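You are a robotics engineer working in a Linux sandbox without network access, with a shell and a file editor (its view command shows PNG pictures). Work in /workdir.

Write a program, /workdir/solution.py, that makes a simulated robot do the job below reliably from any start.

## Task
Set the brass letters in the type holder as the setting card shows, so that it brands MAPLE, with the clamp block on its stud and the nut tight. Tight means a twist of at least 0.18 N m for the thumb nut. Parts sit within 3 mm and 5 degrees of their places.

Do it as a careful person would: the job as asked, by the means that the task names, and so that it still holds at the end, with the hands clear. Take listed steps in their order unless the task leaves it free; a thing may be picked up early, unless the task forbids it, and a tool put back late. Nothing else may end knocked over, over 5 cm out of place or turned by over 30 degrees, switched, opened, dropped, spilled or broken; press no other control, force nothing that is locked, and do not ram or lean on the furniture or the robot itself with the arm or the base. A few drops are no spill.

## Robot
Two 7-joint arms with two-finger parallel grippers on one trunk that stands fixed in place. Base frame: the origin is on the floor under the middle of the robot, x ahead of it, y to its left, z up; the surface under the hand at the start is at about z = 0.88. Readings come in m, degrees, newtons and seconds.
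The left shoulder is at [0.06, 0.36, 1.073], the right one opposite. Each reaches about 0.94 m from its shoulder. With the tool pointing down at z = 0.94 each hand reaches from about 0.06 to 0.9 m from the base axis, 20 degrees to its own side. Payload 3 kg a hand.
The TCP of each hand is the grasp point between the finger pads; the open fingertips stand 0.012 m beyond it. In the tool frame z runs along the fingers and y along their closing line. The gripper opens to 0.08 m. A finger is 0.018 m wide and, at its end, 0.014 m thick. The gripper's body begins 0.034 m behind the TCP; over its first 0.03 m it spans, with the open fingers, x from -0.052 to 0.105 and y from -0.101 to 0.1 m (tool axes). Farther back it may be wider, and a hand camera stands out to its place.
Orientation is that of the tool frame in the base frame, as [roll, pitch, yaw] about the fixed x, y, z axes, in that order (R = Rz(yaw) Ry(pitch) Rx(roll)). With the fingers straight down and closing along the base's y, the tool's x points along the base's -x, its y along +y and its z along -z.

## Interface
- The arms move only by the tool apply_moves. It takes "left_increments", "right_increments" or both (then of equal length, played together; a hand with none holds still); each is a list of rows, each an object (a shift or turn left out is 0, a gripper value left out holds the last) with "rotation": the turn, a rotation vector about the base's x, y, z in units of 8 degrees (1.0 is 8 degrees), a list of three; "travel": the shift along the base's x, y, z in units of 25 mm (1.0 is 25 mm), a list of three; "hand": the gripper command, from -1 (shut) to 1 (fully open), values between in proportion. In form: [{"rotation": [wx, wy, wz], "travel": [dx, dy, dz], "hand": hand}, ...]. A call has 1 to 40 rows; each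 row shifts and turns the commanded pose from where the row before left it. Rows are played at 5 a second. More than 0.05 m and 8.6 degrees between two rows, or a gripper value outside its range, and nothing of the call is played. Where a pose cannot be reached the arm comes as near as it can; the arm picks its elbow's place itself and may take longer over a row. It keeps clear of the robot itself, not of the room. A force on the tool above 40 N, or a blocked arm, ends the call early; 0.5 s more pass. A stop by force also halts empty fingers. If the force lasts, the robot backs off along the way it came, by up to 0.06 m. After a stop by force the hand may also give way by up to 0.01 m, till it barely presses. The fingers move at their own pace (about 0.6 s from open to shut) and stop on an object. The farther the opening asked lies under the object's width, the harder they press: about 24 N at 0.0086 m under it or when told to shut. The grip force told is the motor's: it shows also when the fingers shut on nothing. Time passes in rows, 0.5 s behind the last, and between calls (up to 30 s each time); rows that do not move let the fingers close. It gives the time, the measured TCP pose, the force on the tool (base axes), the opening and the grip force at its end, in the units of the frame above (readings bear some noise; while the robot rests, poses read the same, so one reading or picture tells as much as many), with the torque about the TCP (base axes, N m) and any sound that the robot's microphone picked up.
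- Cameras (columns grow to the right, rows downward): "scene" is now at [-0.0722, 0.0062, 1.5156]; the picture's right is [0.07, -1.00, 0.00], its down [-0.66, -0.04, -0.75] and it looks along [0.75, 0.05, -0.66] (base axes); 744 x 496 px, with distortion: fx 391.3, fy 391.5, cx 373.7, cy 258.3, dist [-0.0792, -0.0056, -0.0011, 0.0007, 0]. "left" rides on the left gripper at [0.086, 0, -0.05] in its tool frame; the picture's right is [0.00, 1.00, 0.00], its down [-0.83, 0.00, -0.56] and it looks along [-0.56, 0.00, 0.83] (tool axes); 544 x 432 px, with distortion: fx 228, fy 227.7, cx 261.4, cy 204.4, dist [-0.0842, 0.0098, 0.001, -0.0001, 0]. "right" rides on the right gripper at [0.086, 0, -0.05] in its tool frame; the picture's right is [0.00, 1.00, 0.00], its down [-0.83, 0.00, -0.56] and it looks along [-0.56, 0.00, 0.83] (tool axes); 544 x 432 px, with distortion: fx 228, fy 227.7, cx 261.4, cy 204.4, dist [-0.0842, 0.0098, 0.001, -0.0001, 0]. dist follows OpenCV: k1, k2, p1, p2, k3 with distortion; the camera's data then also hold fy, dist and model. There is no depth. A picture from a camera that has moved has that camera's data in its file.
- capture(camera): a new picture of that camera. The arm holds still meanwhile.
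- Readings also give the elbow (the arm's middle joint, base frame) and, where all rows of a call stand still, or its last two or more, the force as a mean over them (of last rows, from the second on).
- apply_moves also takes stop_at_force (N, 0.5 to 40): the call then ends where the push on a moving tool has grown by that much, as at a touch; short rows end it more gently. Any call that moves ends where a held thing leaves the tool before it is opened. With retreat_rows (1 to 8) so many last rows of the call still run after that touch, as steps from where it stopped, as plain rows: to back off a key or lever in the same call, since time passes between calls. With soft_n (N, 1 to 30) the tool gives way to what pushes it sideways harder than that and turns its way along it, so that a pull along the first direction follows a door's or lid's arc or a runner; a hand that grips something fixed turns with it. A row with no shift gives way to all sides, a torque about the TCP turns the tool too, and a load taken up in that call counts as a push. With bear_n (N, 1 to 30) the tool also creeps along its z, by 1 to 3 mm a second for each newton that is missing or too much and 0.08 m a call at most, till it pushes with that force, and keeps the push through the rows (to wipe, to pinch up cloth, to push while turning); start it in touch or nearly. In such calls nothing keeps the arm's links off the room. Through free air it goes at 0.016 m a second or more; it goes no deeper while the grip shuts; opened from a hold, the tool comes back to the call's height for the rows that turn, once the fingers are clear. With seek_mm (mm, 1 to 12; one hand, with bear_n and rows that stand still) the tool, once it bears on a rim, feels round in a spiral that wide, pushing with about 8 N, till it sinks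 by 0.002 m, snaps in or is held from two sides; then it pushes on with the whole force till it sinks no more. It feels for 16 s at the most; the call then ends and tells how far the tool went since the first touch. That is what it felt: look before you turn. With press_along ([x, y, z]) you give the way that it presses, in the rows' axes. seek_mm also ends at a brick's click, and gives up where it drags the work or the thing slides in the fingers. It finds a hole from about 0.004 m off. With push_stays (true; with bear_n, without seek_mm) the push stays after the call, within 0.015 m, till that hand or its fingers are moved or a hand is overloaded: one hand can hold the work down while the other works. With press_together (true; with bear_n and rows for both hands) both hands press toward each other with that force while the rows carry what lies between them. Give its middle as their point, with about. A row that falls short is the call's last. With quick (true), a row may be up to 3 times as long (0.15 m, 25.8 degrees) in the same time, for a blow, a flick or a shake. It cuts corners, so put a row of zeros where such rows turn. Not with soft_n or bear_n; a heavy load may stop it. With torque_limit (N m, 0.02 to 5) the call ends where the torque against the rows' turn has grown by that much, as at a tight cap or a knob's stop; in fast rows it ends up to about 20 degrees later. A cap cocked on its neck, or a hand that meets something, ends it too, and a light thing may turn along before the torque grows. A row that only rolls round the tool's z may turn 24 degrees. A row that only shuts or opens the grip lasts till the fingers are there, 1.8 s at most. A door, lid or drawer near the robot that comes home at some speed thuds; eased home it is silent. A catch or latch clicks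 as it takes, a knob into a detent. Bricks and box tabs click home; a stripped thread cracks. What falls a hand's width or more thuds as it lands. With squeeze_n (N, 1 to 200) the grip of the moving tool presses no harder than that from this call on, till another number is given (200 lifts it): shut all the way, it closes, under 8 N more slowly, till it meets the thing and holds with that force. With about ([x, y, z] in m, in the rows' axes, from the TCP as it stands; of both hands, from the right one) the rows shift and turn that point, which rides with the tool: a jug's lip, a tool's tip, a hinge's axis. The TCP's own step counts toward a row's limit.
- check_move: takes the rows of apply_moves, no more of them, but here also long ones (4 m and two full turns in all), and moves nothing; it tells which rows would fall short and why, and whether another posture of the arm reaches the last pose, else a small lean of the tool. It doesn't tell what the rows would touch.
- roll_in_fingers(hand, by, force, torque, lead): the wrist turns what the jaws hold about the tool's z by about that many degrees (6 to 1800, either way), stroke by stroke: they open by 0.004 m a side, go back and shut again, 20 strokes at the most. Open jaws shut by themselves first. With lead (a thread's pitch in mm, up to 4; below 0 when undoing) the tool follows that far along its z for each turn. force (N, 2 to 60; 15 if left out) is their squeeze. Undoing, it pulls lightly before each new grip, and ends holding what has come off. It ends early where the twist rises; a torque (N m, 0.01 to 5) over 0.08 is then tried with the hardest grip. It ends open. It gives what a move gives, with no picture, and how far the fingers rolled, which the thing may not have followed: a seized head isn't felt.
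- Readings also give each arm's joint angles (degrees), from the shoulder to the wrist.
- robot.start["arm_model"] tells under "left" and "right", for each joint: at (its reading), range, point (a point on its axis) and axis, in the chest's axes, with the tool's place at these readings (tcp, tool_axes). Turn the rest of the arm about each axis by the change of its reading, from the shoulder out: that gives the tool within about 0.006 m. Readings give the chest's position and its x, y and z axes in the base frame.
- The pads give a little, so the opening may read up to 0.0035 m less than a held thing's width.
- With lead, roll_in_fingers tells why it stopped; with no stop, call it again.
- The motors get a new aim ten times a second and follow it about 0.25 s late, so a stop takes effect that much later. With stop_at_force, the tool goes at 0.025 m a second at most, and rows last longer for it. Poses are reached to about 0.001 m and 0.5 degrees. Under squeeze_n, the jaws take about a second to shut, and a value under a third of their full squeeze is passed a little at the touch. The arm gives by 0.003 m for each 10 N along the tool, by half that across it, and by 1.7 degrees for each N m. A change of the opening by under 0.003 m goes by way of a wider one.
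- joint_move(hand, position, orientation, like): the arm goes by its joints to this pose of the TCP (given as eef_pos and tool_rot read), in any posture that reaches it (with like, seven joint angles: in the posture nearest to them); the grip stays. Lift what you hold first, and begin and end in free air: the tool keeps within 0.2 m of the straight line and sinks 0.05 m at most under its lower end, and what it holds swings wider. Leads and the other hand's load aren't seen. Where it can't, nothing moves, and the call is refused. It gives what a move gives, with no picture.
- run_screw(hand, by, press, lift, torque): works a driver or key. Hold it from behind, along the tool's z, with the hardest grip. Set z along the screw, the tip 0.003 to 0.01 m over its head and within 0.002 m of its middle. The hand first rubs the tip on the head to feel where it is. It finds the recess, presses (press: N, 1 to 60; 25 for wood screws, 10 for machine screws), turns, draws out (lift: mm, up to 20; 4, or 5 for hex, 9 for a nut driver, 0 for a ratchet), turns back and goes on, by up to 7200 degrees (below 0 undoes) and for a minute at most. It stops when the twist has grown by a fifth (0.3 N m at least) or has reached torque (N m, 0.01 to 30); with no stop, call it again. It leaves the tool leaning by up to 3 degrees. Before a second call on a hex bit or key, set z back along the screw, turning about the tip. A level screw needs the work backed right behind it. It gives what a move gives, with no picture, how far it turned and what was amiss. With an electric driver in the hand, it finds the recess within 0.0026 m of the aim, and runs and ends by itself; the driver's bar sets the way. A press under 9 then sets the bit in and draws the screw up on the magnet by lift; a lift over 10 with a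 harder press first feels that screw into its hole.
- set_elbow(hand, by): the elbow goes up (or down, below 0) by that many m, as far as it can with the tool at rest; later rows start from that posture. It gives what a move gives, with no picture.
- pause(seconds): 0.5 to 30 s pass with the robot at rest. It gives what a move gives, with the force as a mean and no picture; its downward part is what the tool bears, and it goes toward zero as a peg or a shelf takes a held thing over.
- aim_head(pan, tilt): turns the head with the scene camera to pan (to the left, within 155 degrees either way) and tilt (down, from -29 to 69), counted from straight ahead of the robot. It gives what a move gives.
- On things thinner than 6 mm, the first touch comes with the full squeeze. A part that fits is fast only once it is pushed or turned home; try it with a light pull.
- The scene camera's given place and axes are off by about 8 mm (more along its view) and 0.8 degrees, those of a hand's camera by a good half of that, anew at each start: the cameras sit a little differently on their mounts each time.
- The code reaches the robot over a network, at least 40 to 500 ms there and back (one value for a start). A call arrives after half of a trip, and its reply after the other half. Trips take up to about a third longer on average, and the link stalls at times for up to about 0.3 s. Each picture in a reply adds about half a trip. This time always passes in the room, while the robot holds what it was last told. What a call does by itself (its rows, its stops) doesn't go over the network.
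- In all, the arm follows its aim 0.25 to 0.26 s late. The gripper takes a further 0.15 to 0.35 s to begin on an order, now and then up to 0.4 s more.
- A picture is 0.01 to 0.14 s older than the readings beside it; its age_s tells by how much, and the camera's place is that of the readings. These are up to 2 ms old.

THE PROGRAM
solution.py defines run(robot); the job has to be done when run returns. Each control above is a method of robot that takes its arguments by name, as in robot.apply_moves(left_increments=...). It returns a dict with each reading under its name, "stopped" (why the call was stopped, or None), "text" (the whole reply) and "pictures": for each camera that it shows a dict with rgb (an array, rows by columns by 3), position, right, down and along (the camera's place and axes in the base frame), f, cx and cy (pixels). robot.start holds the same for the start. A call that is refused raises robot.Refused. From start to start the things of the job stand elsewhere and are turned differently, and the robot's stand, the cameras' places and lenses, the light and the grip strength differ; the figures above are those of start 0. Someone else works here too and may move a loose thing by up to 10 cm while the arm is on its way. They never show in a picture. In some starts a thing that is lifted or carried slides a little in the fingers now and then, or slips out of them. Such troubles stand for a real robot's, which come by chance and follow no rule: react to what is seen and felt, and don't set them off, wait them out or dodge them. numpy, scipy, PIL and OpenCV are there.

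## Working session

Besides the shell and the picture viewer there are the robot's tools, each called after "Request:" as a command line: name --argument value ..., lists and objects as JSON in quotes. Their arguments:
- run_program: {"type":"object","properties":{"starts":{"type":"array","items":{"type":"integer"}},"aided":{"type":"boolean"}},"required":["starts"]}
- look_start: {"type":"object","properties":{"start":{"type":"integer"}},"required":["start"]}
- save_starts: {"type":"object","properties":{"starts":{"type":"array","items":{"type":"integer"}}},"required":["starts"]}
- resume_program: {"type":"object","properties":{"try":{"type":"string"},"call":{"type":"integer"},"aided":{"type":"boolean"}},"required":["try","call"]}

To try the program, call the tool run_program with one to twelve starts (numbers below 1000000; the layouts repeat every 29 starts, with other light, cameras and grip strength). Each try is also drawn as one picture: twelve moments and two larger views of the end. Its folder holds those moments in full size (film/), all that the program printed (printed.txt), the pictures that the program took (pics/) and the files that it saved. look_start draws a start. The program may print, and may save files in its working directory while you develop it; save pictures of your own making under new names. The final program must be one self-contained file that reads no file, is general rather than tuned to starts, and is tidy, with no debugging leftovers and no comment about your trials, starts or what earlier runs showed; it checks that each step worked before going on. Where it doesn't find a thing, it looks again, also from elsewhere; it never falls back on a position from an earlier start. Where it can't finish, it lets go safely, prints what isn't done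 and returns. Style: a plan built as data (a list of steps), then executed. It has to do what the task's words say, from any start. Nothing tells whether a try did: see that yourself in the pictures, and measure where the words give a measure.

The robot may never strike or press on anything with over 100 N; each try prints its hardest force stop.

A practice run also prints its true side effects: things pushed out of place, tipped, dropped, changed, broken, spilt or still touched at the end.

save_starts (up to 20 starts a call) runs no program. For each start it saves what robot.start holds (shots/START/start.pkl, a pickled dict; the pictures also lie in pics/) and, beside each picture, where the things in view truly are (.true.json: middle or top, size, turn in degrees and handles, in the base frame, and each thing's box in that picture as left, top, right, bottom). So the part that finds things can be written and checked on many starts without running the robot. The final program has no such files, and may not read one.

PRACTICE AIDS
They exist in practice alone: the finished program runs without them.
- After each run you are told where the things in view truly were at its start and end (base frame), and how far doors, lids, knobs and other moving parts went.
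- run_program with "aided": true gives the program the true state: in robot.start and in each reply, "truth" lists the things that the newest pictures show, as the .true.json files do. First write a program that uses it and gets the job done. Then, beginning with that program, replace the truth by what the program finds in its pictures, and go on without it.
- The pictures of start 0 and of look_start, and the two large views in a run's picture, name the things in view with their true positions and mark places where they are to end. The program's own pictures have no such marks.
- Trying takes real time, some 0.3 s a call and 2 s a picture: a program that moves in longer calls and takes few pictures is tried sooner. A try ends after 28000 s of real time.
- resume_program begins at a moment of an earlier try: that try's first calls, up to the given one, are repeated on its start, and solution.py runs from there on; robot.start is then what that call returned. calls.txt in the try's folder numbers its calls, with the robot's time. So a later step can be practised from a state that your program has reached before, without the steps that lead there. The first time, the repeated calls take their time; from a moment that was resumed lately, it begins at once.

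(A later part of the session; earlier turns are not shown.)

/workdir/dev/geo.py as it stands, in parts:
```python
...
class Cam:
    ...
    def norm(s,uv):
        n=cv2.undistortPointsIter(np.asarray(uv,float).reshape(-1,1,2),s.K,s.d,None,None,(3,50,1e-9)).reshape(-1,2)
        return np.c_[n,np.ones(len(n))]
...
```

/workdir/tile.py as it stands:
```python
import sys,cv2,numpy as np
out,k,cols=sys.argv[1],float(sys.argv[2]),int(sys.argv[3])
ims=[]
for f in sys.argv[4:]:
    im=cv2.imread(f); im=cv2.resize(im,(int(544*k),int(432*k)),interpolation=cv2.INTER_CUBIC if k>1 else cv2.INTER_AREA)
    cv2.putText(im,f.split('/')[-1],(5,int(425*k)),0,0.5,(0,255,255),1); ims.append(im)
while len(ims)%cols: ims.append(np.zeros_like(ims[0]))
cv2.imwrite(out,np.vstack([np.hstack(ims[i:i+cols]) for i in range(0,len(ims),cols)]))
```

View /workdir/v/a.png

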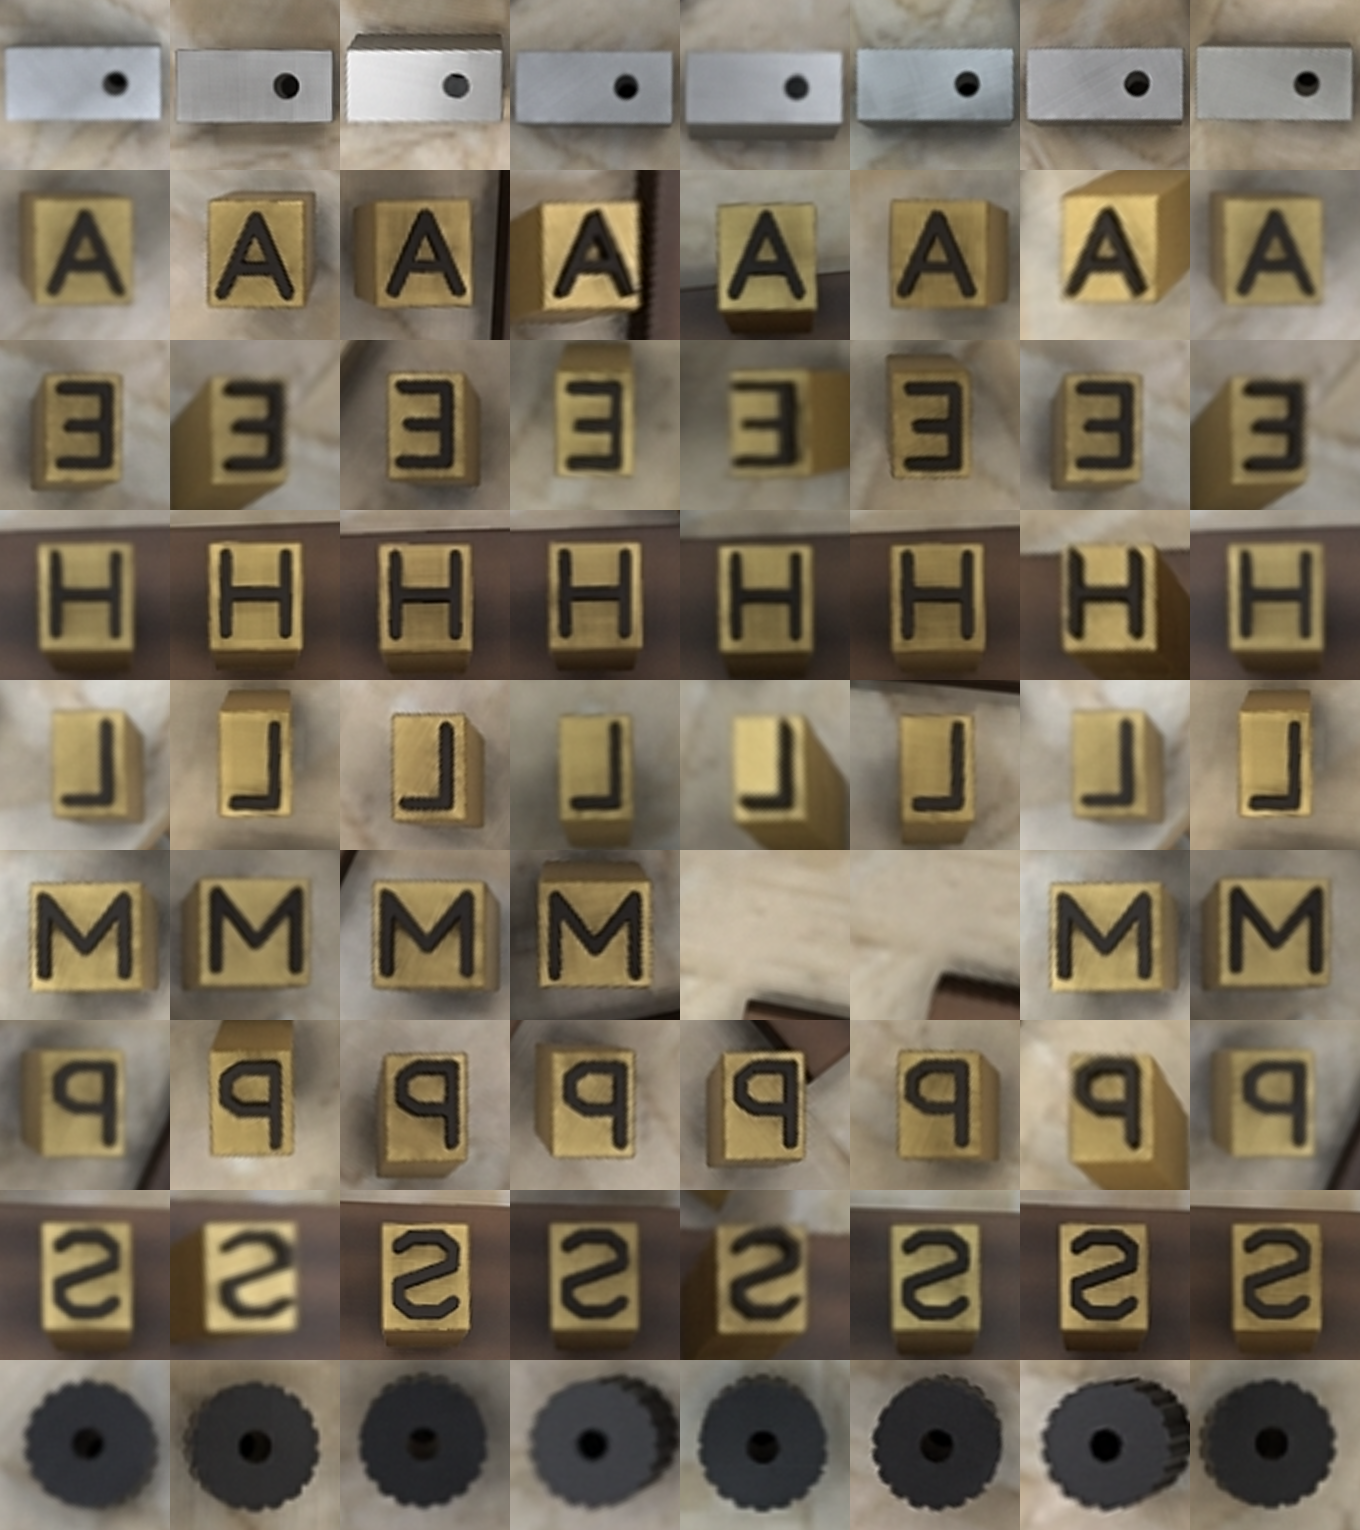

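View /workdir/v/b.png

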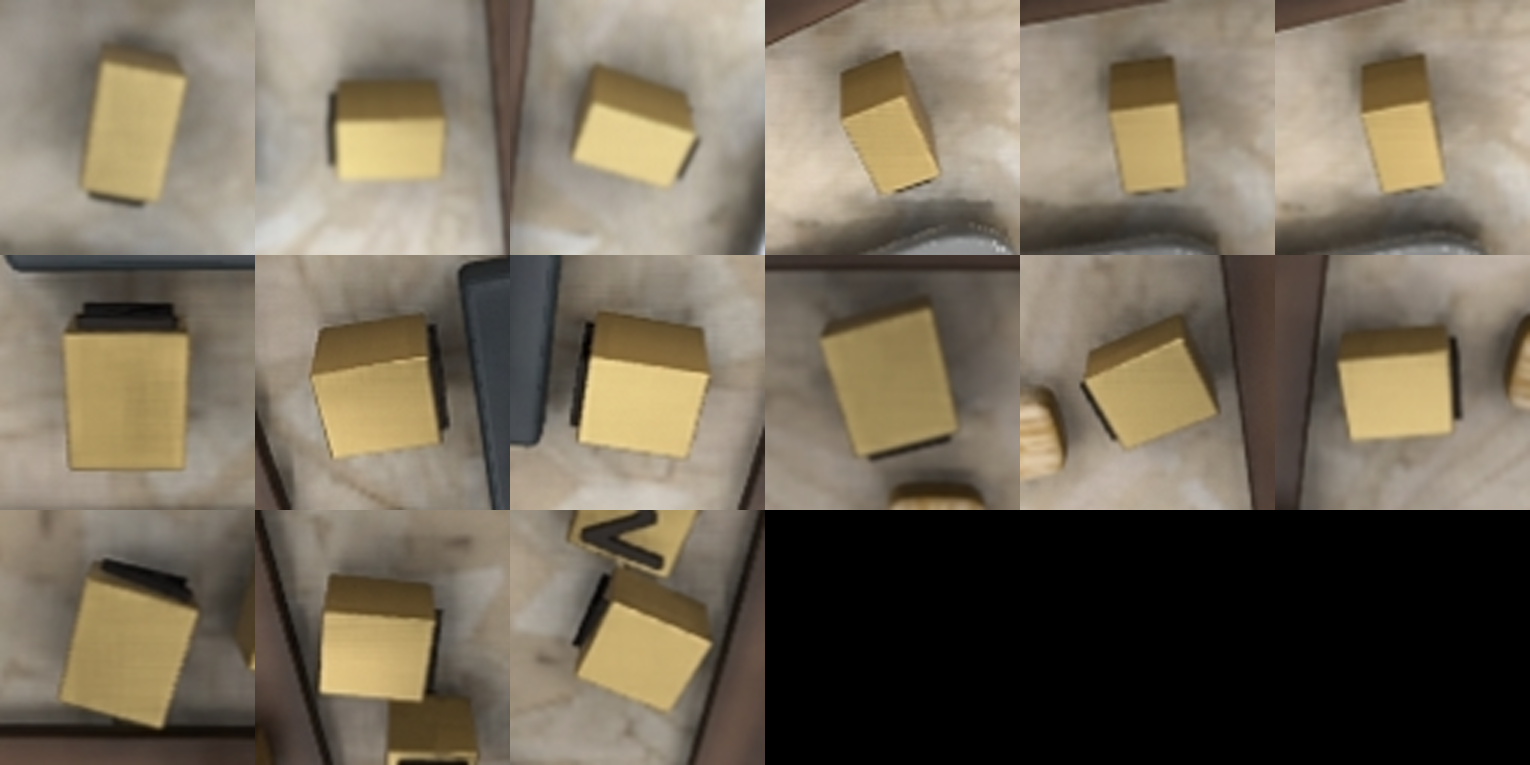

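```bash
cd /workdir; cat > dev/base2.py <<'E'
import numpy as np, cv2, pickle, time
from scipy.spatial.transform import Rotation as Rot
def Rz(d): return Rot.from_euler('z',d,degrees=True).as_matrix()
def Ry(d): return Rot.from_euler('y',d,degrees=True).as_matrix()
def Rx(d): return Rot.from_euler('x',d,degrees=True).as_matrix()
DOWN=np.diag([-1.,1,-1])
def down(yaw=0,tilt=0): return Rz(yaw)@DOWN@Ry(tilt)
LOG=[]
class Arm:
    def __init__(s,robot,h):
        s.r=robot; s.h=h; s.last=robot.start; s.sync(); s.yaw=np.degrees(np.arctan2(-s.R[0,1],s.R[1,1]))
        if h=='right' and s.yaw<-100: s.yaw+=360
        if h=='left' and s.yaw>100: s.yaw-=360
        s.tilt=0
    @property
    def p(s): return np.array(s.last[s.h+'_eef_pos'])
    @property
    def R(s): return Rot.from_euler('xyz',s.last[s.h+'_tool_rot'],degrees=True).as_matrix()
    def sync(s): s.aim=s.p; s.aimR=s.R
    def show(s,tag,tgt=None):
        l=s.last;h=s.h
        print(f"{l['clock']:.0f}",tag,np.round(s.p,4).tolist(),'' if tgt is None else np.round((s.p-tgt)*1000,1).tolist(),'r',np.round(Rot.from_matrix(s.R@down(s.yaw,s.tilt).T).as_rotvec(degrees=True),1).tolist(),'F',l[h+'_contact_force'],'M',l[h+'_moment'],'w',l[h+'_gripper_width'],l[h+'_grasp_force'],l['stopped'] or '',{k:v for k,v in l.items() if not k.startswith(('left_','right_','chest','head','left joints','right joints')) and k not in('text','truth','clock','stopped','pictures')} or '')
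    def send(s,rows,**kw):
        s.last=s.r.apply_moves(**{s.h+'_increments':rows},**kw)
    def go(s,p,yaw=None,tilt=None,grip=None,step=0.03,still=1,tag='go',**kw):
        yaw=s.yaw if yaw is None else yaw; tilt=s.tilt if tilt is None else tilt
        p=np.array(p,float); d=p-s.aim
        n=int(max(1,np.ceil(np.linalg.norm(d)/step),np.ceil(np.hypot(yaw-s.yaw,tilt-s.tilt)/7.5)))
        rows=[];R0=s.aimR
        for i in range(1,n+1):
            R1=down(s.yaw+(yaw-s.yaw)*i/n,s.tilt+(tilt-s.tilt)*i/n)
            rows.append({'travel':(d/n/0.025).tolist(),'rotation':(Rot.from_matrix(R1@R0.T).as_rotvec(degrees=True)/8).tolist()}); R0=R1
            if grip is not None: rows[-1]['hand']=grip/0.04-1
        rows+=[{}]*still
        for i in range(0,len(rows),40): s.send(rows[i:i+40],**kw)
        s.yaw,s.tilt=yaw,tilt; s.aim=p; s.aimR=R0
        if s.last['stopped'] or np.linalg.norm(s.p-p)>0.003: s.sync()
        s.show(tag,p); return s.last['stopped']
    def fine(s,p,tol=0.00035,n=4):
        for i in range(n):
            e=np.array(p)-s.p
            if np.linalg.norm(e[:2])<tol: break
            s.send([{'travel':(e*0.8/0.025).tolist()},{}]); s.show(' fine',p)
        s.aim=np.array(p,float)
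    def grip(s,w,**kw):
        s.send([{'hand':w/0.04-1},{}],**kw); s.show('grip')
    def snap(s,tag='',cam=None):
        cam=cam or s.h; r=s.r.capture(camera=cam)
        LOG.append(dict(tag=tag,cam=cam,pic=r['pictures'][cam],read={k:v for k,v in s.last.items() if k not in('pictures','text','truth','arm_model')},truth=r.get('truth')))
        pickle.dump(LOG,open('log.pkl','wb'))
        return {t['name']:t for t in r['truth']}
E
cat > dev/ex4.py <<'E'
def run(robot):
    T={t['name']:t for t in robot.start['truth']}
    H=np.array(T['type holder']['centre']); H[2]=0.88; hy=T['type holder']['yaw']
    def W(u,v,z): return H+Rz(hy)@np.array([u,v,z])
    L=Arm(robot,'left'); a=Arm(robot,'right')
    L.go([0.3,0.62,1.17])
    u=-0.0725
    for k,n in enumerate('elpam'):
        t=T[f'letter {n} type']; w=t['size'][0]; c=np.array(t['centre']); top=t['foot_top_z'][1]-0.002
        yaw=(t['yaw']+180+100)%360-100
        off=Rz(t['yaw'])@np.array([0.002,0,0])
        g=np.array([c[0],c[1],top+0.001])+off
        a.go([*g[:2],0.97],yaw,grip=0.034)
        a.go(g+[0,0,0.02]);a.fine(g+[0,0,0.02],0.0007)
        a.go(g,step=0.008,stop_at_force=6,tag='down')
        a.grip(0,squeeze_n=40)
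        a.go([*g[:2],0.96],tag='lift'); s=a.snap('held'); print('  TRUE',s.get(t['name']))
        lat=[0,0,0.0012,-0.002,0.003][k]
        q=W(u+w/2+0.002+0.004,lat,0.022+0.026)
        a.go(q+[0,0,0.04],hy+180); a.go(q+[0,0,0.015]); a.fine(q+[0,0,0.015]); s=a.snap('over'); print('  TRUE',s.get(t['name']))
        st=a.go(q+[0,0,0.001],step=0.003,stop_at_force=4,tag='insert')
        if a.p[2]>q[2]+0.005:
            a.send([{}]*3,bear_n=8,seek_mm=4); a.sync(); a.show('seek',q); print(a.last['text'].split('\n')[0:2],a.last['text'].split('\n')[-2:])
            s=a.snap('sought'); print('  TRUE',s.get(t['name']))
            a.go([*a.p[:2],q[2]+0.001])
        a.go(a.aim+Rz(hy)@np.array([-0.009,0,0]),step=0.002,stop_at_force=6,tag='slide'); print('  u',(H[1]-a.p[1])*1000,(u+w/2+0.002)*1000)
        a.grip(0.032)
        a.go([*a.p[:2],0.97]); s=a.snap('set'); print('  TRUE',s.get(t['name']))
        u+=w
E
cat dev/base2.py dev/ex4.py > solution.py
```

```text
(no output)
```

Request:
run_program --starts '[10]' --aided true

```text
start 10: the program crashed; ended at 61 s after 45 calls; force stops 0; side effects: none; picture: runs/006_start10/film.png
truly, at the start (base frame, m): letter e type middle [0.437, -0.06, 0.893], turned 141.0 degrees; letter l type middle [0.666, 0.092, 0.893], turned -110.0 degrees; letter p type middle [0.503, 0.304, 0.893], turned -80.0 degrees; letter a type middle [0.557, -0.078, 0.893], turned -103.0 degrees; letter m type middle [0.55, -0.025, 0.893], turned -179.0 degrees; clamp block middle [0.49, -0.056, 0.886], turned -74.0 degrees; thumb nut middle [0.466, 0.003, 0.887], turned -26.0 degrees; vice jaw middle [0.44, -0.2, 0.95], slid to 0.0 (shut 0.0, open 0.08); vice screw bar middle [0.365, -0.2, 0.926], turned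 to 0.0 degrees (shut 0.0, open 200.0); setting card middle [0.604, 0.366, 0.922], turned -72.0 degrees; letter h type middle [0.62, 0.181, 0.901], turned -92.0 degrees; pasteboard care card middle [0.705, -0.2, 0.88], turned -86.0 degrees; type holder middle [0.505, 0.12, 0.903], turned -90.0 degrees; letter s type middle [0.62, 0.037, 0.901], turned -88.0 degrees; bench scale tare button middle [0.734, -0.055, 0.899], slid to -0.0 (shut 0.0, open 0.002); type board middle [0.62, 0.085, 0.884], turned -90.0 degrees
truly, at the end (base frame, m): letter e type middle [0.505, 0.184, 0.915], turned -90.0 degrees; letter l type middle [0.505, 0.169, 0.915], turned -90.0 degrees; letter p type middle [0.525, 0.272, 0.888], turned -136.0 degrees; letter a type middle [0.557, -0.078, 0.893], turned -103.0 degrees; letter m type middle [0.55, -0.025, 0.893], turned -179.0 degrees; clamp block middle [0.49, -0.056, 0.886], turned -74.0 degrees; thumb nut middle [0.466, 0.003, 0.887], turned -26.0 degrees; setting card middle [0.604, 0.366, 0.922], turned -72.0 degrees; letter h type middle [0.62, 0.181, 0.901], turned -92.0 degrees; type holder middle [0.505, 0.12, 0.903], turned -90.0 degrees; type board middle [0.62, 0.085, 0.884], turned -90.0 degrees; abrasives drawer middle [0.616, 0.373, 0.723], slid to 0.0 (shut 0.0, open 0.33); bare ash butter board middle [0.765, 0.345, 0.886], turned 0.0 degrees; letter s type middle [0.62, 0.037, 0.901], turned -88.0 degrees; finished stirring paddle middle [0.83, 0.229, 0.886], turned 0.0 degrees; finished pan turner middle [0.83, 0.16, 0.886], turned -1.0 degrees
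truly, parts that move: vice jaw slides from 0 (shut) to 80 (open) mm: 0 at the start, 0 to 0 on the way, -0 at the end; vice screw bar turns from 0 (shut) to 200 (open) degrees: 0 at the start, 0 to 0 on the way, 0 at the end; bench scale tare button slides from 0 (shut) to 2 (open) mm: -0 at the start, -0 to -0 on the way, -0 at the end; wax drawer slides from 0 (shut) to 330 (open) mm: 0 at the start, 0 to 0 on the way, 0 at the end; abrasives drawer slides from 0 (shut) to 330 (open) mm: 0 at the start, 0 to 0 on the way, 0 at the end
'centre': [0.505, 0.169, 0.915], 'size': [0.015, 0.022, 0.027], 'yaw': -90.0, 'tilt': 0, 'foot_top_z': [0.902, 0.929]}
52 go [0.5026, 0.3016, 0.9686] [-0.7, -0.4, -1.4] r [0.1, 0.1, 0.1] F [-0.2, 0.7, 0.3] M [0.0, -0.01, 0.02] w 0.0341 0.1  
53 go [0.5019, 0.3022, 0.9249] [-1.4, 0.2, -1.1] r [0.1, 0.1, 0.0] F [0.0, -0.3, 0.0] M [0.0, -0.04, 0.01] w 0.0341 0.1  
54  fine [0.5031, 0.3027, 0.9264] [-0.2, 0.7, 0.4] r [0.2, 0.1, 0.0] F [0.4, 0.6, 1.1] M [-0.01, 0.01, -0.05] w 0.0341 0.0  
55  fine [0.5034, 0.3017, 0.9259] [0.1, -0.3, -0.1] r [0.1, 0.1, 0.0] F [-0.7, 0.0, -0.4] M [0.02, 0.04, 0.01] w 0.0341 0.1  
57 down [0.5033, 0.3015, 0.9063] [-0.0, -0.5, 0.3] r [0.1, 0.1, 0.0] F [-0.6, 0.0, -0.2] M [0.03, -0.02, 0.01] w 0.0341 0.0  
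58 grip [0.5033, 0.3016, 0.9062]  r [0.2, 0.1, 0.0] F [0.6, -0.5, 0.1] M [0.0, 0.0, 0.01] w 0.0212 43.2  
60 lift [0.5032, 0.3016, 0.9617] [-0.1, -0.4, 1.7] r [0.2, 0.1, 0.0] F [0.5, -0.3, -0.2] M [0.0, 0.0, -0.02] w 0.0012 0.0  
  TRUE {'name': 'letter p type', 'centre': [0.525, 0.272, 0.888], 'size': [0.017, 0.022, 0.027], 'yaw': -136.0, 'tilt': 90, 'foot_top_z': [0.88, 0.897]}
61 go [0.5038, 0.3006, 0.9618] [-2.4, 153.6, -6.2] r [0.1, 0.1, 10.0] F [1.3, -1.4, -0.9] M [0.08, -0.02, 0.01] w 0.0 31.6 stopped in row 1 (right hand): the held thing left the tool; the commanded pose is now the measured one {'stopped in row 1 (right hand)': 'the held thing left the tool; the commanded pose is now the measured one'}
Traceback (most recent call last):
  File "solution.py", line 71, in run
    a.go(q+[0,0,0.04],hy+180); a.go(q+[0,0,0.015]); a.fine(q+[0,0,0.015]); s=a.snap('over'); print('  TRUE',s.get(t['name']))
                               ~~~~^^^^^^^^^^^^^^^
  File "solution.py", line 35, in go
    for i in range(0,len(rows),40): s.send(rows[i:i+40],**kw)
                                    ~~~~~~^^^^^^^^^^^^^^^^^^^
  File "solution.py", line 24, in send
    s.last=s.r.apply_moves(**{s.h+'_increments':rows},**kw)
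           ~~~~~~~~~~~~~~~^^^^^^^^^^^^^^^^^^^^^^^^^^^^^^^^^
Refused: row 1 steps farther than a row can; nothing moved
```

```bash
cd /workdir; head -42 runs/006_start10/printed.txt | cut -c1-230; python3 tile.py v/a.png 1 3 $(ls runs/006_start10/pics/*right.png | tail -n +2|head -6)
```

```text
4 go [0.2992, 0.6201, 1.1701] [-0.8, 0.1, 0.1] r [0.0, -0.0, 0.0] F [-0.6, -0.6, -0.4] M [-0.01, 0.04, 0.0] w 0.08 0.0  
6 go [0.4351, -0.0591, 0.9696] [-0.3, -0.4, -0.4] r [-0.1, -0.1, 0.0] F [0.7, -0.7, -0.2] M [-0.02, 0.01, -0.01] w 0.0341 0.2  
8 go [0.4347, -0.0582, 0.9257] [-0.7, 0.5, -0.3] r [-0.1, -0.1, 0.1] F [0.1, 0.6, -1.2] M [-0.01, 0.02, -0.01] w 0.0341 0.0  
9  fine [0.436, -0.0593, 0.9257] [0.6, -0.6, -0.3] r [-0.1, -0.1, 0.0] F [-0.4, 1.0, 0.1] M [0.0, 0.04, -0.04] w 0.0341 0.0  
10  fine [0.4356, -0.0581, 0.9259] [0.2, 0.6, -0.1] r [-0.1, -0.1, 0.1] F [0.9, 0.3, -0.1] M [0.0, 0.01, 0.0] w 0.0341 0.1  
12 down [0.4347, -0.0584, 0.9072] [-0.7, 0.3, 1.2] r [-0.9, -0.3, -0.4] F [-0.5, -0.1, -0.7] M [0.01, -0.04, -0.03] w 0.0341 0.1 stopped in row 4 (right hand): the force on the tool changed by as much as was asked; the commanded p
13 grip [0.4348, -0.0579, 0.9074]  r [-0.8, -0.4, -0.3] F [-1.1, -0.2, -0.2] M [-0.03, 0.0, 0.0] w 0.0214 43.4  
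14 lift [0.4357, -0.0584, 0.9612] [0.3, 0.3, 1.2] r [0.2, -0.1, 0.2] F [-0.3, -0.3, -0.6] M [0.01, -0.02, -0.02] w 0.0214 43.2  
  TRUE {'name': 'letter e type', 'centre': [0.438, -0.06, 0.947], 'size': [0.016, 0.022, 0.027], 'yaw': 141.0, 'tilt': 1, 'foot_top_z': [0.934, 0.961]}
20 go [0.5064, 0.1795, 0.9678] [1.4, 1.0, -0.2] r [-0.2, 0.4, 0.1] F [0.1, -0.4, -1.2] M [-0.02, 0.07, -0.03] w 0.0214 43.5  
21 go [0.5056, 0.179, 0.9423] [0.6, 0.5, -0.7] r [-0.3, 0.4, 0.1] F [0.7, 0.4, -0.2] M [-0.01, 0.01, 0.0] w 0.0214 42.2  
22  fine [0.5057, 0.1789, 0.9431] [0.7, 0.4, 0.1] r [-0.2, 0.4, 0.1] F [-0.5, 0.5, -0.4] M [0.01, 0.0, 0.0] w 0.0214 43.2  
23  fine [0.5048, 0.1788, 0.943] [-0.2, 0.3, -0.0] r [-0.2, 0.4, 0.1] F [0.2, 0.6, -1.1] M [-0.02, -0.01, -0.02] w 0.0214 43.3  
24  fine [0.5052, 0.1785, 0.9429] [0.2, 0.0, -0.1] r [-0.2, 0.4, 0.1] F [-0.1, 0.4, -0.9] M [0.0, -0.01, 0.03] w 0.0214 43.0  
  TRUE {'name': 'letter e type', 'centre': [0.505, 0.182, 0.929], 'size': [0.016, 0.022, 0.027], 'yaw': -90.0, 'tilt': 2, 'foot_top_z': [0.915, 0.943]}
26 insert [0.5053, 0.1783, 0.9296] [0.3, -0.2, 0.6] r [-0.2, 0.4, 0.1] F [-0.1, -0.6, -0.6] M [0.01, -0.05, -0.02] w 0.0214 42.8 stopped in row 6 (right hand): the force on the tool changed by as much as was asked; the commanded p
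27 slide [0.5051, 0.1809, 0.9296] [-0.2, -6.4, 0.0] r [-0.1, -0.1, 0.1] F [-0.3, -0.9, -1.5] M [0.0, -0.01, -0.02] w 0.0214 43.4 stopped in row 4 (right hand): the force on the tool changed by as much as was asked; the commanded p
  u -60.90000000000001 -62.5
29 grip [0.5051, 0.1809, 0.9297]  r [-0.1, -0.1, 0.1] F [-0.3, -0.6, -0.5] M [-0.02, -0.03, -0.01] w 0.0323 0.1  
30 go [0.5051, 0.1811, 0.9706] [0.0, 0.2, 0.6] r [-0.1, -0.1, 0.1] F [0.2, 1.0, 0.9] M [-0.01, 0.01, -0.01] w 0.0323 0.0  
  TRUE {'name': 'letter e type', 'centre': [0.505, 0.184, 0.915], 'size': [0.016, 0.022, 0.027], 'yaw': -90.0, 'tilt': 0, 'foot_top_z': [0.902, 0.929]}
33 go [0.6661, 0.0899, 0.9707] [0.8, -0.2, 0.7] r [0.1, 0.1, -0.1] F [0.8, 0.0, -0.6] M [0.0, 0.01, -0.01] w 0.0344 0.1  
34 go [0.6657, 0.0895, 0.9259] [0.4, -0.6, -0.1] r [0.1, 0.1, -0.1] F [0.3, 0.2, 0.0] M [-0.01, 0.03, 0.02] w 0.0344 0.2  
35  fine [0.6655, 0.0904, 0.9262] [0.2, 0.3, 0.2] r [0.1, 0.1, -0.1] F [0.5, -0.3, -0.3] M [0.02, -0.02, 0.0] w 0.0344 0.0  
37 down [0.6653, 0.0904, 0.9058] [-0.0, 0.3, -0.2] r [0.1, 0.1, -0.1] F [1.1, 0.0, 0.1] M [0.07, 0.04, 0.03] w 0.0344 0.0  
38 grip [0.6653, 0.0904, 0.9059]  r [0.1, 0.1, -0.1] F [-0.4, 0.0, -0.6] M [-0.03, -0.06, -0.03] w 0.0215 43.3  
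40 lift [0.6652, 0.0903, 0.9606] [-0.1, 0.2, 0.6] r [0.1, 0.1, -0.1] F [-0.3, -0.1, -0.9] M [0.0, 0.0, 0.04] w 0.0215 42.7  
  TRUE {'name': 'letter l type', 'centre': [0.666, 0.092, 0.948], 'size': [0.015, 0.022, 0.027], 'yaw': -110.0, 'tilt': 0, 'foot_top_z': [0.935, 0.962]}
42 go [0.5045, 0.1633, 0.9679] [-0.5, 0.3, -0.1] r [-0.1, 0.2, -0.0] F [0.0, -0.3, -0.6] M [-0.02, -0.01, 0.0] w 0.0215 42.9  
43 go [0.505, 0.1633, 0.9422] [0.0, 0.3, -0.8] r [-0.1, 0.2, -0.0] F [-0.4, 0.5, -0.1] M [0.02, 0.01, -0.02] w 0.0215 43.3  
  TRUE {'name': 'letter l type', 'centre': [0.505, 0.165, 0.93], 'size': [0.015, 0.022, 0.027], 'yaw': -90.0, 'tilt': 0, 'foot_top_z': [0.916, 0.943]}
45 insert [0.5054, 0.1633, 0.9285] [0.4, 0.3, -0.5] r [-0.1, 0.3, -0.1] F [-2.8, 0.1, -0.7] M [0.03, 0.05, 0.01] w 0.0215 43.1  
47 slide [0.5056, 0.1666, 0.9293] [0.6, -5.4, 0.3] r [-0.1, 0.2, -0.1] F [-0.6, 0.1, -1.0] M [0.01, -0.01, -0.01] w 0.0215 43.2 stopped in row 4 (right hand): the force on the tool changed by as much as was asked; the commanded po
  u -46.6 -46.99999999999999
48 grip [0.5056, 0.1666, 0.9293]  r [-0.1, 0.2, -0.1] F [-0.5, -0.4, 0.4] M [-0.01, -0.01, 0.0] w 0.0324 0.1  
50 go [0.5052, 0.1663, 0.9694] [-0.4, -0.3, -0.6] r [-0.0, -0.3, -0.1] F [-0.2, 0.4, -0.3] M [-0.02, 0.0, 0.02] w 0.0324 0.2  
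  TRUE {'name': 'letter l type', 'centre': [0.505, 0.169, 0.915], 'size': [0.015, 0.022, 0.027], 'yaw': -90.0, 'tilt': 0, 'foot_top_z': [0.902, 0.929]}
52 go [0.5026, 0.3016, 0.9686] [-0.7, -0.4, -1.4] r [0.1, 0.1, 0.1] F [-0.2, 0.7, 0.3] M [0.0, -0.01, 0.02] w 0.0341 0.1  
53 go [0.5019, 0.3022, 0.9249] [-1.4, 0.2, -1.1] r [0.1, 0.1, 0.0] F [0.0, -0.3, 0.0] M [0.0, -0.04, 0.01] w 0.0341 0.1  
54  fine [0.5031, 0.3027, 0.9264] [-0.2, 0.7, 0.4] r [0.2, 0.1, 0.0] F [0.4, 0.6, 1.1] M [-0.01, 0.01, -0.05] w 0.0341 0.0  
55  fine [0.5034, 0.3017, 0.9259] [0.1, -0.3, -0.1] r [0.1, 0.1, 0.0] F [-0.7, 0.0, -0.4] M [0.02, 0.04, 0.01] w 0.0341 0.1  
57 down [0.5033, 0.3015, 0.9063] [-0.0, -0.5, 0.3] r [0.1, 0.1, 0.0] F [-0.6, 0.0, -0.2] M [0.03, -0.02, 0.01] w 0.0341 0.0  
```

View /workdir/v/a.png

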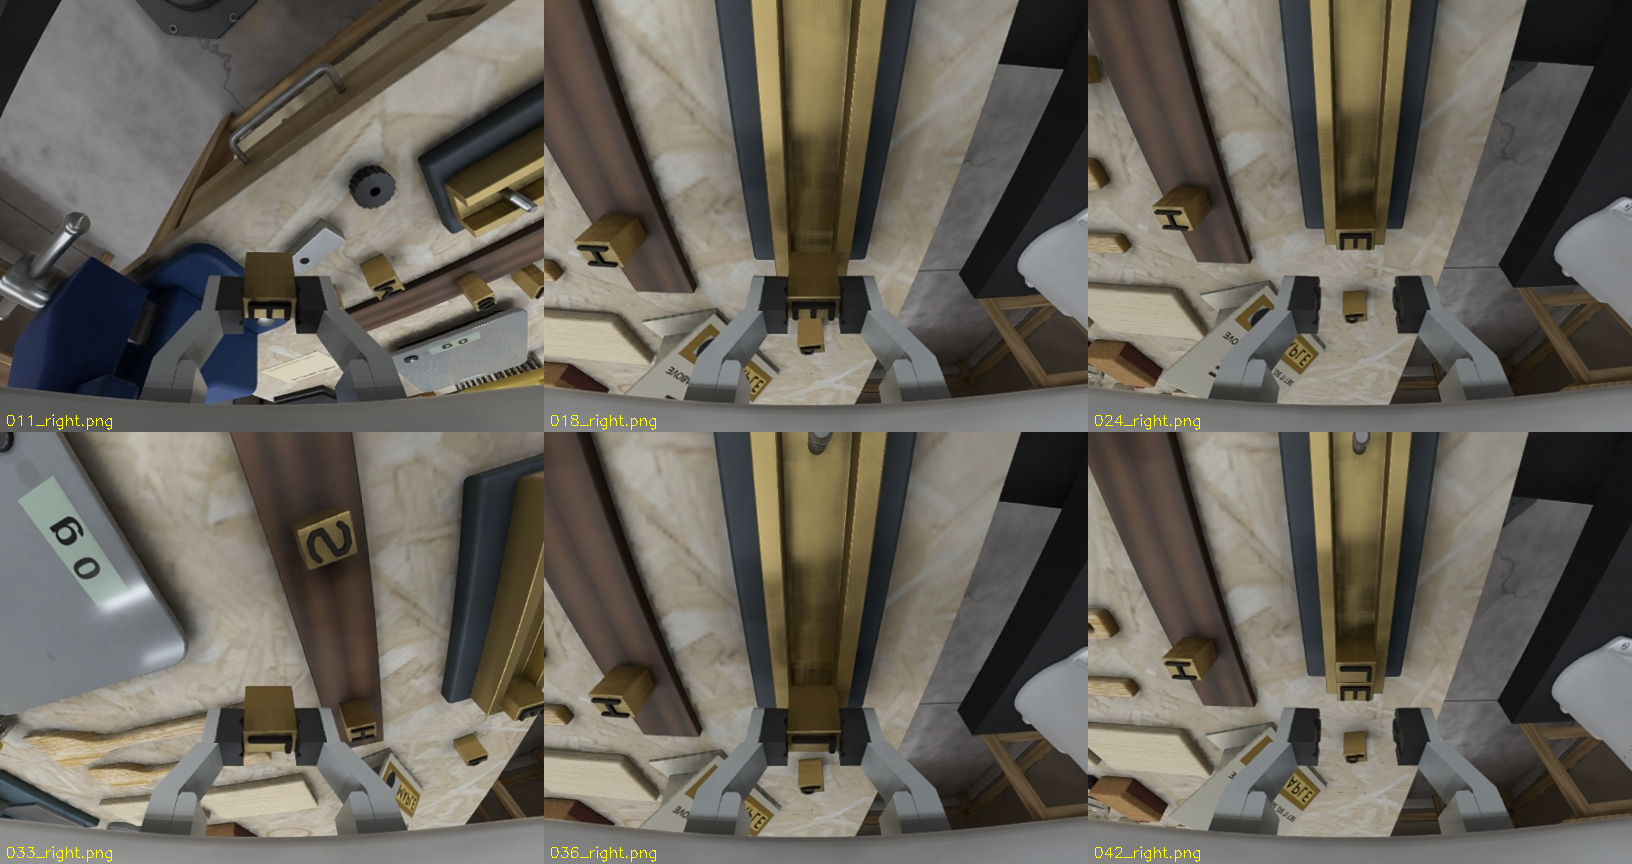

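```bash
cd /workdir; sed -i 's/s.last\[.stopped.\] or np.linalg/s.last["stopped"] or np.linalg/; s/l\[.stopped.\] or ..,{k:v.*$/(l["stopped"] or "")[:75])/' dev/base2.py
cat > dev/ex4.py <<'E'
def tr(s,n):
    t=s.get(n); print('  TRUE',None if t is None else (t['centre'],t['yaw'],t['tilt'],t['foot_top_z']))
def extra(a): print('   >>',[l for l in a.last['text'].split('\n') if not l.startswith(('left','right','chest','head','clock'))])
def run(robot):
    T={t['name']:t for t in robot.start['truth']}
    H=np.array(T['type holder']['centre']); H[2]=0.88; hy=T['type holder']['yaw']
    def W(u,v,z): return H+Rz(hy)@np.array([u,v,z])
    L=Arm(robot,'left'); a=Arm(robot,'right')
    L.go([0.3,0.62,1.17])
    u=-0.0725
    for k,n in enumerate('elpam'):
        t=T[f'letter {n} type']; w=t['size'][0]; c=np.array(t['centre']); top=t['foot_top_z'][1]-0.002
        yaw=(t['yaw']+180+100)%360-100
        off=Rz(t['yaw'])@np.array([0.002,0,0])
        g=np.array([c[0],c[1],top+0.001])+off
        a.go([*g[:2],0.97],yaw,grip=0.034)
        a.go(g+[0,0,0.02])
        a.go(g,step=0.008,stop_at_force=6,tag='down')
        a.grip(0,squeeze_n=40)
        a.go([*g[:2],0.96],tag='lift')
        lat=[0,0.0008,0.0014,-0.002,0.003][k]
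        q=W(u+w/2+0.002+0.004,lat,0.022+0.026)
        a.go(q+[0,0,0.04],hy+180); a.go(q+[0,0,0.015]); a.fine(q+[0,0,0.015]); tr(a.snap('over'),t['name'])
        st=a.go(q+[0,0,0.001],step=0.003,stop_at_force=4,tag='insert')
        if a.p[2]>q[2]+0.005:
            a.send([{}]*3,bear_n=8,seek_mm=4); a.sync(); a.show('seek',q); extra(a)
            tr(a.snap('sought'),t['name'])
            a.go([*a.p[:2],q[2]+0.001])
        a.go(a.aim+Rz(hy)@np.array([-0.009,0,0]),step=0.002,stop_at_force=6,tag='slide'); print('  u',(H[1]-a.p[1])*1000,(u+w/2+0.002)*1000)
        a.grip(0.032)
        a.go([*a.p[:2],0.97]); tr(a.snap('set'),t['name'])
        u+=w
    for yaw,uu,vv in[(90,0.05,0),(0,0.03,0.05),(45,0.02,0.03),(140,0.02,-0.03),(90,0.0,0)]:
        a.go(W(uu,vv,0.08),yaw,still=2); a.snap('row')
E
cat dev/base2.py dev/ex4.py > solution.py
```

```text
(no output)
```

Request:
run_program --starts '[7]' --aided true

```text
start 7: the program ran to its end; ended at 162 s after 101 calls; force stops 0; side effects: none; picture: runs/007_start7/film.png
truly, at the start (base frame, m): letter e type middle [0.459, -0.138, 0.893], turned -50.0 degrees; letter l type middle [0.67, 0.125, 0.893], turned -150.0 degrees; letter p type middle [0.501, 0.159, 0.893], turned -57.0 degrees; letter a type middle [0.571, 0.012, 0.893], turned 3.0 degrees; letter m type middle [0.668, -0.063, 0.893], turned -36.0 degrees; clamp block middle [0.552, -0.169, 0.886], turned -125.0 degrees; thumb nut middle [0.505, -0.101, 0.887], turned 81.0 degrees; vice jaw middle [0.44, -0.3, 0.95], slid to 0.0 (shut 0.0, open 0.08); setting card middle [0.572, 0.277, 0.922], turned -78.0 degrees; vice screw bar middle [0.365, -0.3, 0.926], turned to 0.0 degrees (shut 0.0, open 200.0); letter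 h type middle [0.62, 0.081, 0.901], turned -92.0 degrees; letter s type middle [0.62, -0.063, 0.901], turned -88.0 degrees; type holder middle [0.505, 0.02, 0.903], turned -90.0 degrees; bench scale tare button middle [0.734, -0.155, 0.899], slid to -0.0 (shut 0.0, open 0.002); type board middle [0.62, -0.015, 0.884], turned -90.0 degrees; bare ash butter board middle [0.765, 0.245, 0.886], turned 0.0 degrees
truly, at the end (base frame, m): letter e type middle [0.506, 0.085, 0.915], turned -90.0 degrees; letter l type middle [0.505, 0.07, 0.915], turned -90.0 degrees; letter p type middle [0.505, 0.054, 0.915], turned -90.0 degrees; letter a type middle [0.505, 0.035, 0.915], turned -90.0 degrees; letter m type middle [0.505, 0.014, 0.915], turned -90.0 degrees; clamp block middle [0.552, -0.169, 0.886], turned -125.0 degrees; thumb nut middle [0.505, -0.101, 0.887], turned 81.0 degrees; type holder middle [0.505, 0.021, 0.903], turned -90.0 degrees; letter h type middle [0.62, 0.081, 0.901], turned -92.0 degrees; type board middle [0.62, -0.015, 0.884], turned -90.0 degrees; letter s type middle [0.62, -0.063, 0.901], turned -88.0 degrees; setting card middle [0.57, 0.279, 0.922], turned -78.0 degrees; bench scale tare button middle [0.734, -0.155, 0.899], slid to -0.0 (shut 0.0, open 0.002); wax drawer middle [0.616, -0.127, 0.723], slid to 0.0 (shut 0.0, open 0.33); vice jaw middle [0.44, -0.3, 0.95], slid to 0.0 (shut 0.0, open 0.08); bench scale middle [0.82, -0.1, 0.889], turned -90.0 degrees
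truly, parts that move: vice jaw slides from 0 (shut) to 80 (open) mm: 0 at the start, 0 to 0 on the way, 0 at the end; vice screw bar turns from 0 (shut) to 200 (open) degrees: 0 at the start, 0 to 0 on the way, 0 at the end; bench scale tare button slides from 0 (shut) to 2 (open) mm: -0 at the start, -0 to -0 on the way, -0 at the end; wax drawer slides from 0 (shut) to 330 (open) mm: 0 at the start, 0 to 0 on the way, 0 at the end; abrasives drawer slides from 0 (shut) to 330 (open) mm: 0 at the start, 0 to 0 on the way, 0 at the end
] r [0.0, 0.1, -0.1] F [-0.2, -0.3, -1.3] M [-0.04, 0.03, 0.0] w 0.0215 23.5 
127  fine [0.5078, 0.0075, 0.9428] [-0.2, 0.5, -0.2] r [0.0, 0.1, -0.1] F [-0.2, 0.0, -0.7] M [-0.02, 0.03, 0.02] w 0.0215 23.1 
128  fine [0.5091, 0.0074, 0.9434] [1.1, 0.4, 0.4] r [0.0, 0.1, -0.1] F [0.5, 0.9, -1.0] M [0.03, -0.02, 0.01] w 0.0215 23.2 
130  fine [0.508, 0.0063, 0.9431] [0.0, -0.7, 0.1] r [0.0, 0.1, -0.1] F [-0.1, 0.1, -1.7] M [0.02, -0.04, 0.0] w 0.0215 23.2 
131  fine [0.508, 0.0064, 0.943] [0.0, -0.6, -0.0] r [0.0, 0.1, -0.1] F [0.7, -0.6, -1.5] M [-0.01, 0.0, 0.0] w 0.0215 22.4 
  TRUE ([0.508, 0.008, 0.93], -90.0, 0, [0.917, 0.944])
133 insert [0.5081, 0.0071, 0.9402] [0.1, 0.1, 11.2] r [0.0, 0.1, -0.1] F [-0.5, -0.1, 0.8] M [-0.04, -0.01, -0.02] w 0.0215 22.9 stopped in row 3 (right hand): the force on the tool changed by as much as 
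139 seek [0.5048, 0.0059, 0.9281] [-3.2, -1.1, 0.1] r [0.0, -0.1, 0.0] F [-0.2, 0.7, -0.7] M [0.0, 0.02, -0.04] w 0.0215 23.4 stopped in row 3 (right hand): it sank and bears again, or is held from two
   >> ['the right tool went since the first touch: [-0.0032, -0.0012, -0.012]', 'stopped in row 3 (right hand): it sank and bears again, or is held from two sides; the commanded pose is now the measured one']
  TRUE ([0.505, 0.007, 0.916], -90.0, 0, [0.902, 0.929])
140 go [0.5048, 0.0058, 0.9288] [0.0, -0.1, -0.2] r [0.1, -0.1, -0.0] F [0.7, 0.1, -1.0] M [0.0, -0.01, 0.0] w 0.0215 22.8 
142 slide [0.5053, 0.0126, 0.9285] [0.5, -2.3, -0.5] r [-0.1, -0.1, -0.1] F [0.4, -4.6, -1.0] M [-0.11, 0.03, 0.01] w 0.0215 22.5 
  u 7.4 9.000000000000007
144 grip [0.5051, 0.0123, 0.9282]  r [0.0, -0.1, 0.0] F [0.7, 0.9, 0.1] M [-0.01, 0.02, -0.01] w 0.0315 0.1 
146 go [0.5052, 0.0126, 0.9704] [0.1, 0.3, 0.4] r [-0.0, -0.1, -0.1] F [-0.3, 0.2, 0.2] M [-0.02, 0.05, 0.01] w 0.0315 0.0 
  TRUE ([0.505, 0.014, 0.915], -90.0, 0, [0.902, 0.929])
148 go [0.5054, -0.0292, 0.9602] [0.4, 0.8, 0.2] r [0.1, -0.1, -0.1] F [-0.1, 0.9, 0.2] M [0.01, -0.03, 0.01] w 0.0315 0.0 
152 go [0.5554, -0.0094, 0.9606] [0.4, 0.6, 0.6] r [-0.1, -0.1, -0.0] F [0.0, 0.1, 0.3] M [0.01, -0.02, -0.01] w 0.0315 0.0 
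155 go [0.5352, 0.0009, 0.9601] [0.2, 0.9, 0.1] r [-0.1, -0.2, -0.3] F [-0.5, 0.1, -0.2] M [0.01, 0.0, 0.03] w 0.0315 0.1 
159 go [0.4753, 0.0004, 0.9599] [0.3, 0.4, -0.1] r [-0.0, 0.3, 0.0] F [0.4, 0.1, 0.0] M [0.01, 0.01, 0.0] w 0.0315 0.0 
162 go [0.506, 0.0215, 0.9599] [1.0, 1.5, -0.1] r [0.0, 0.2, -0.1] F [0.1, -0.2, 0.3] M [-0.02, 0.03, -0.02] w 0.0315 0.0
```

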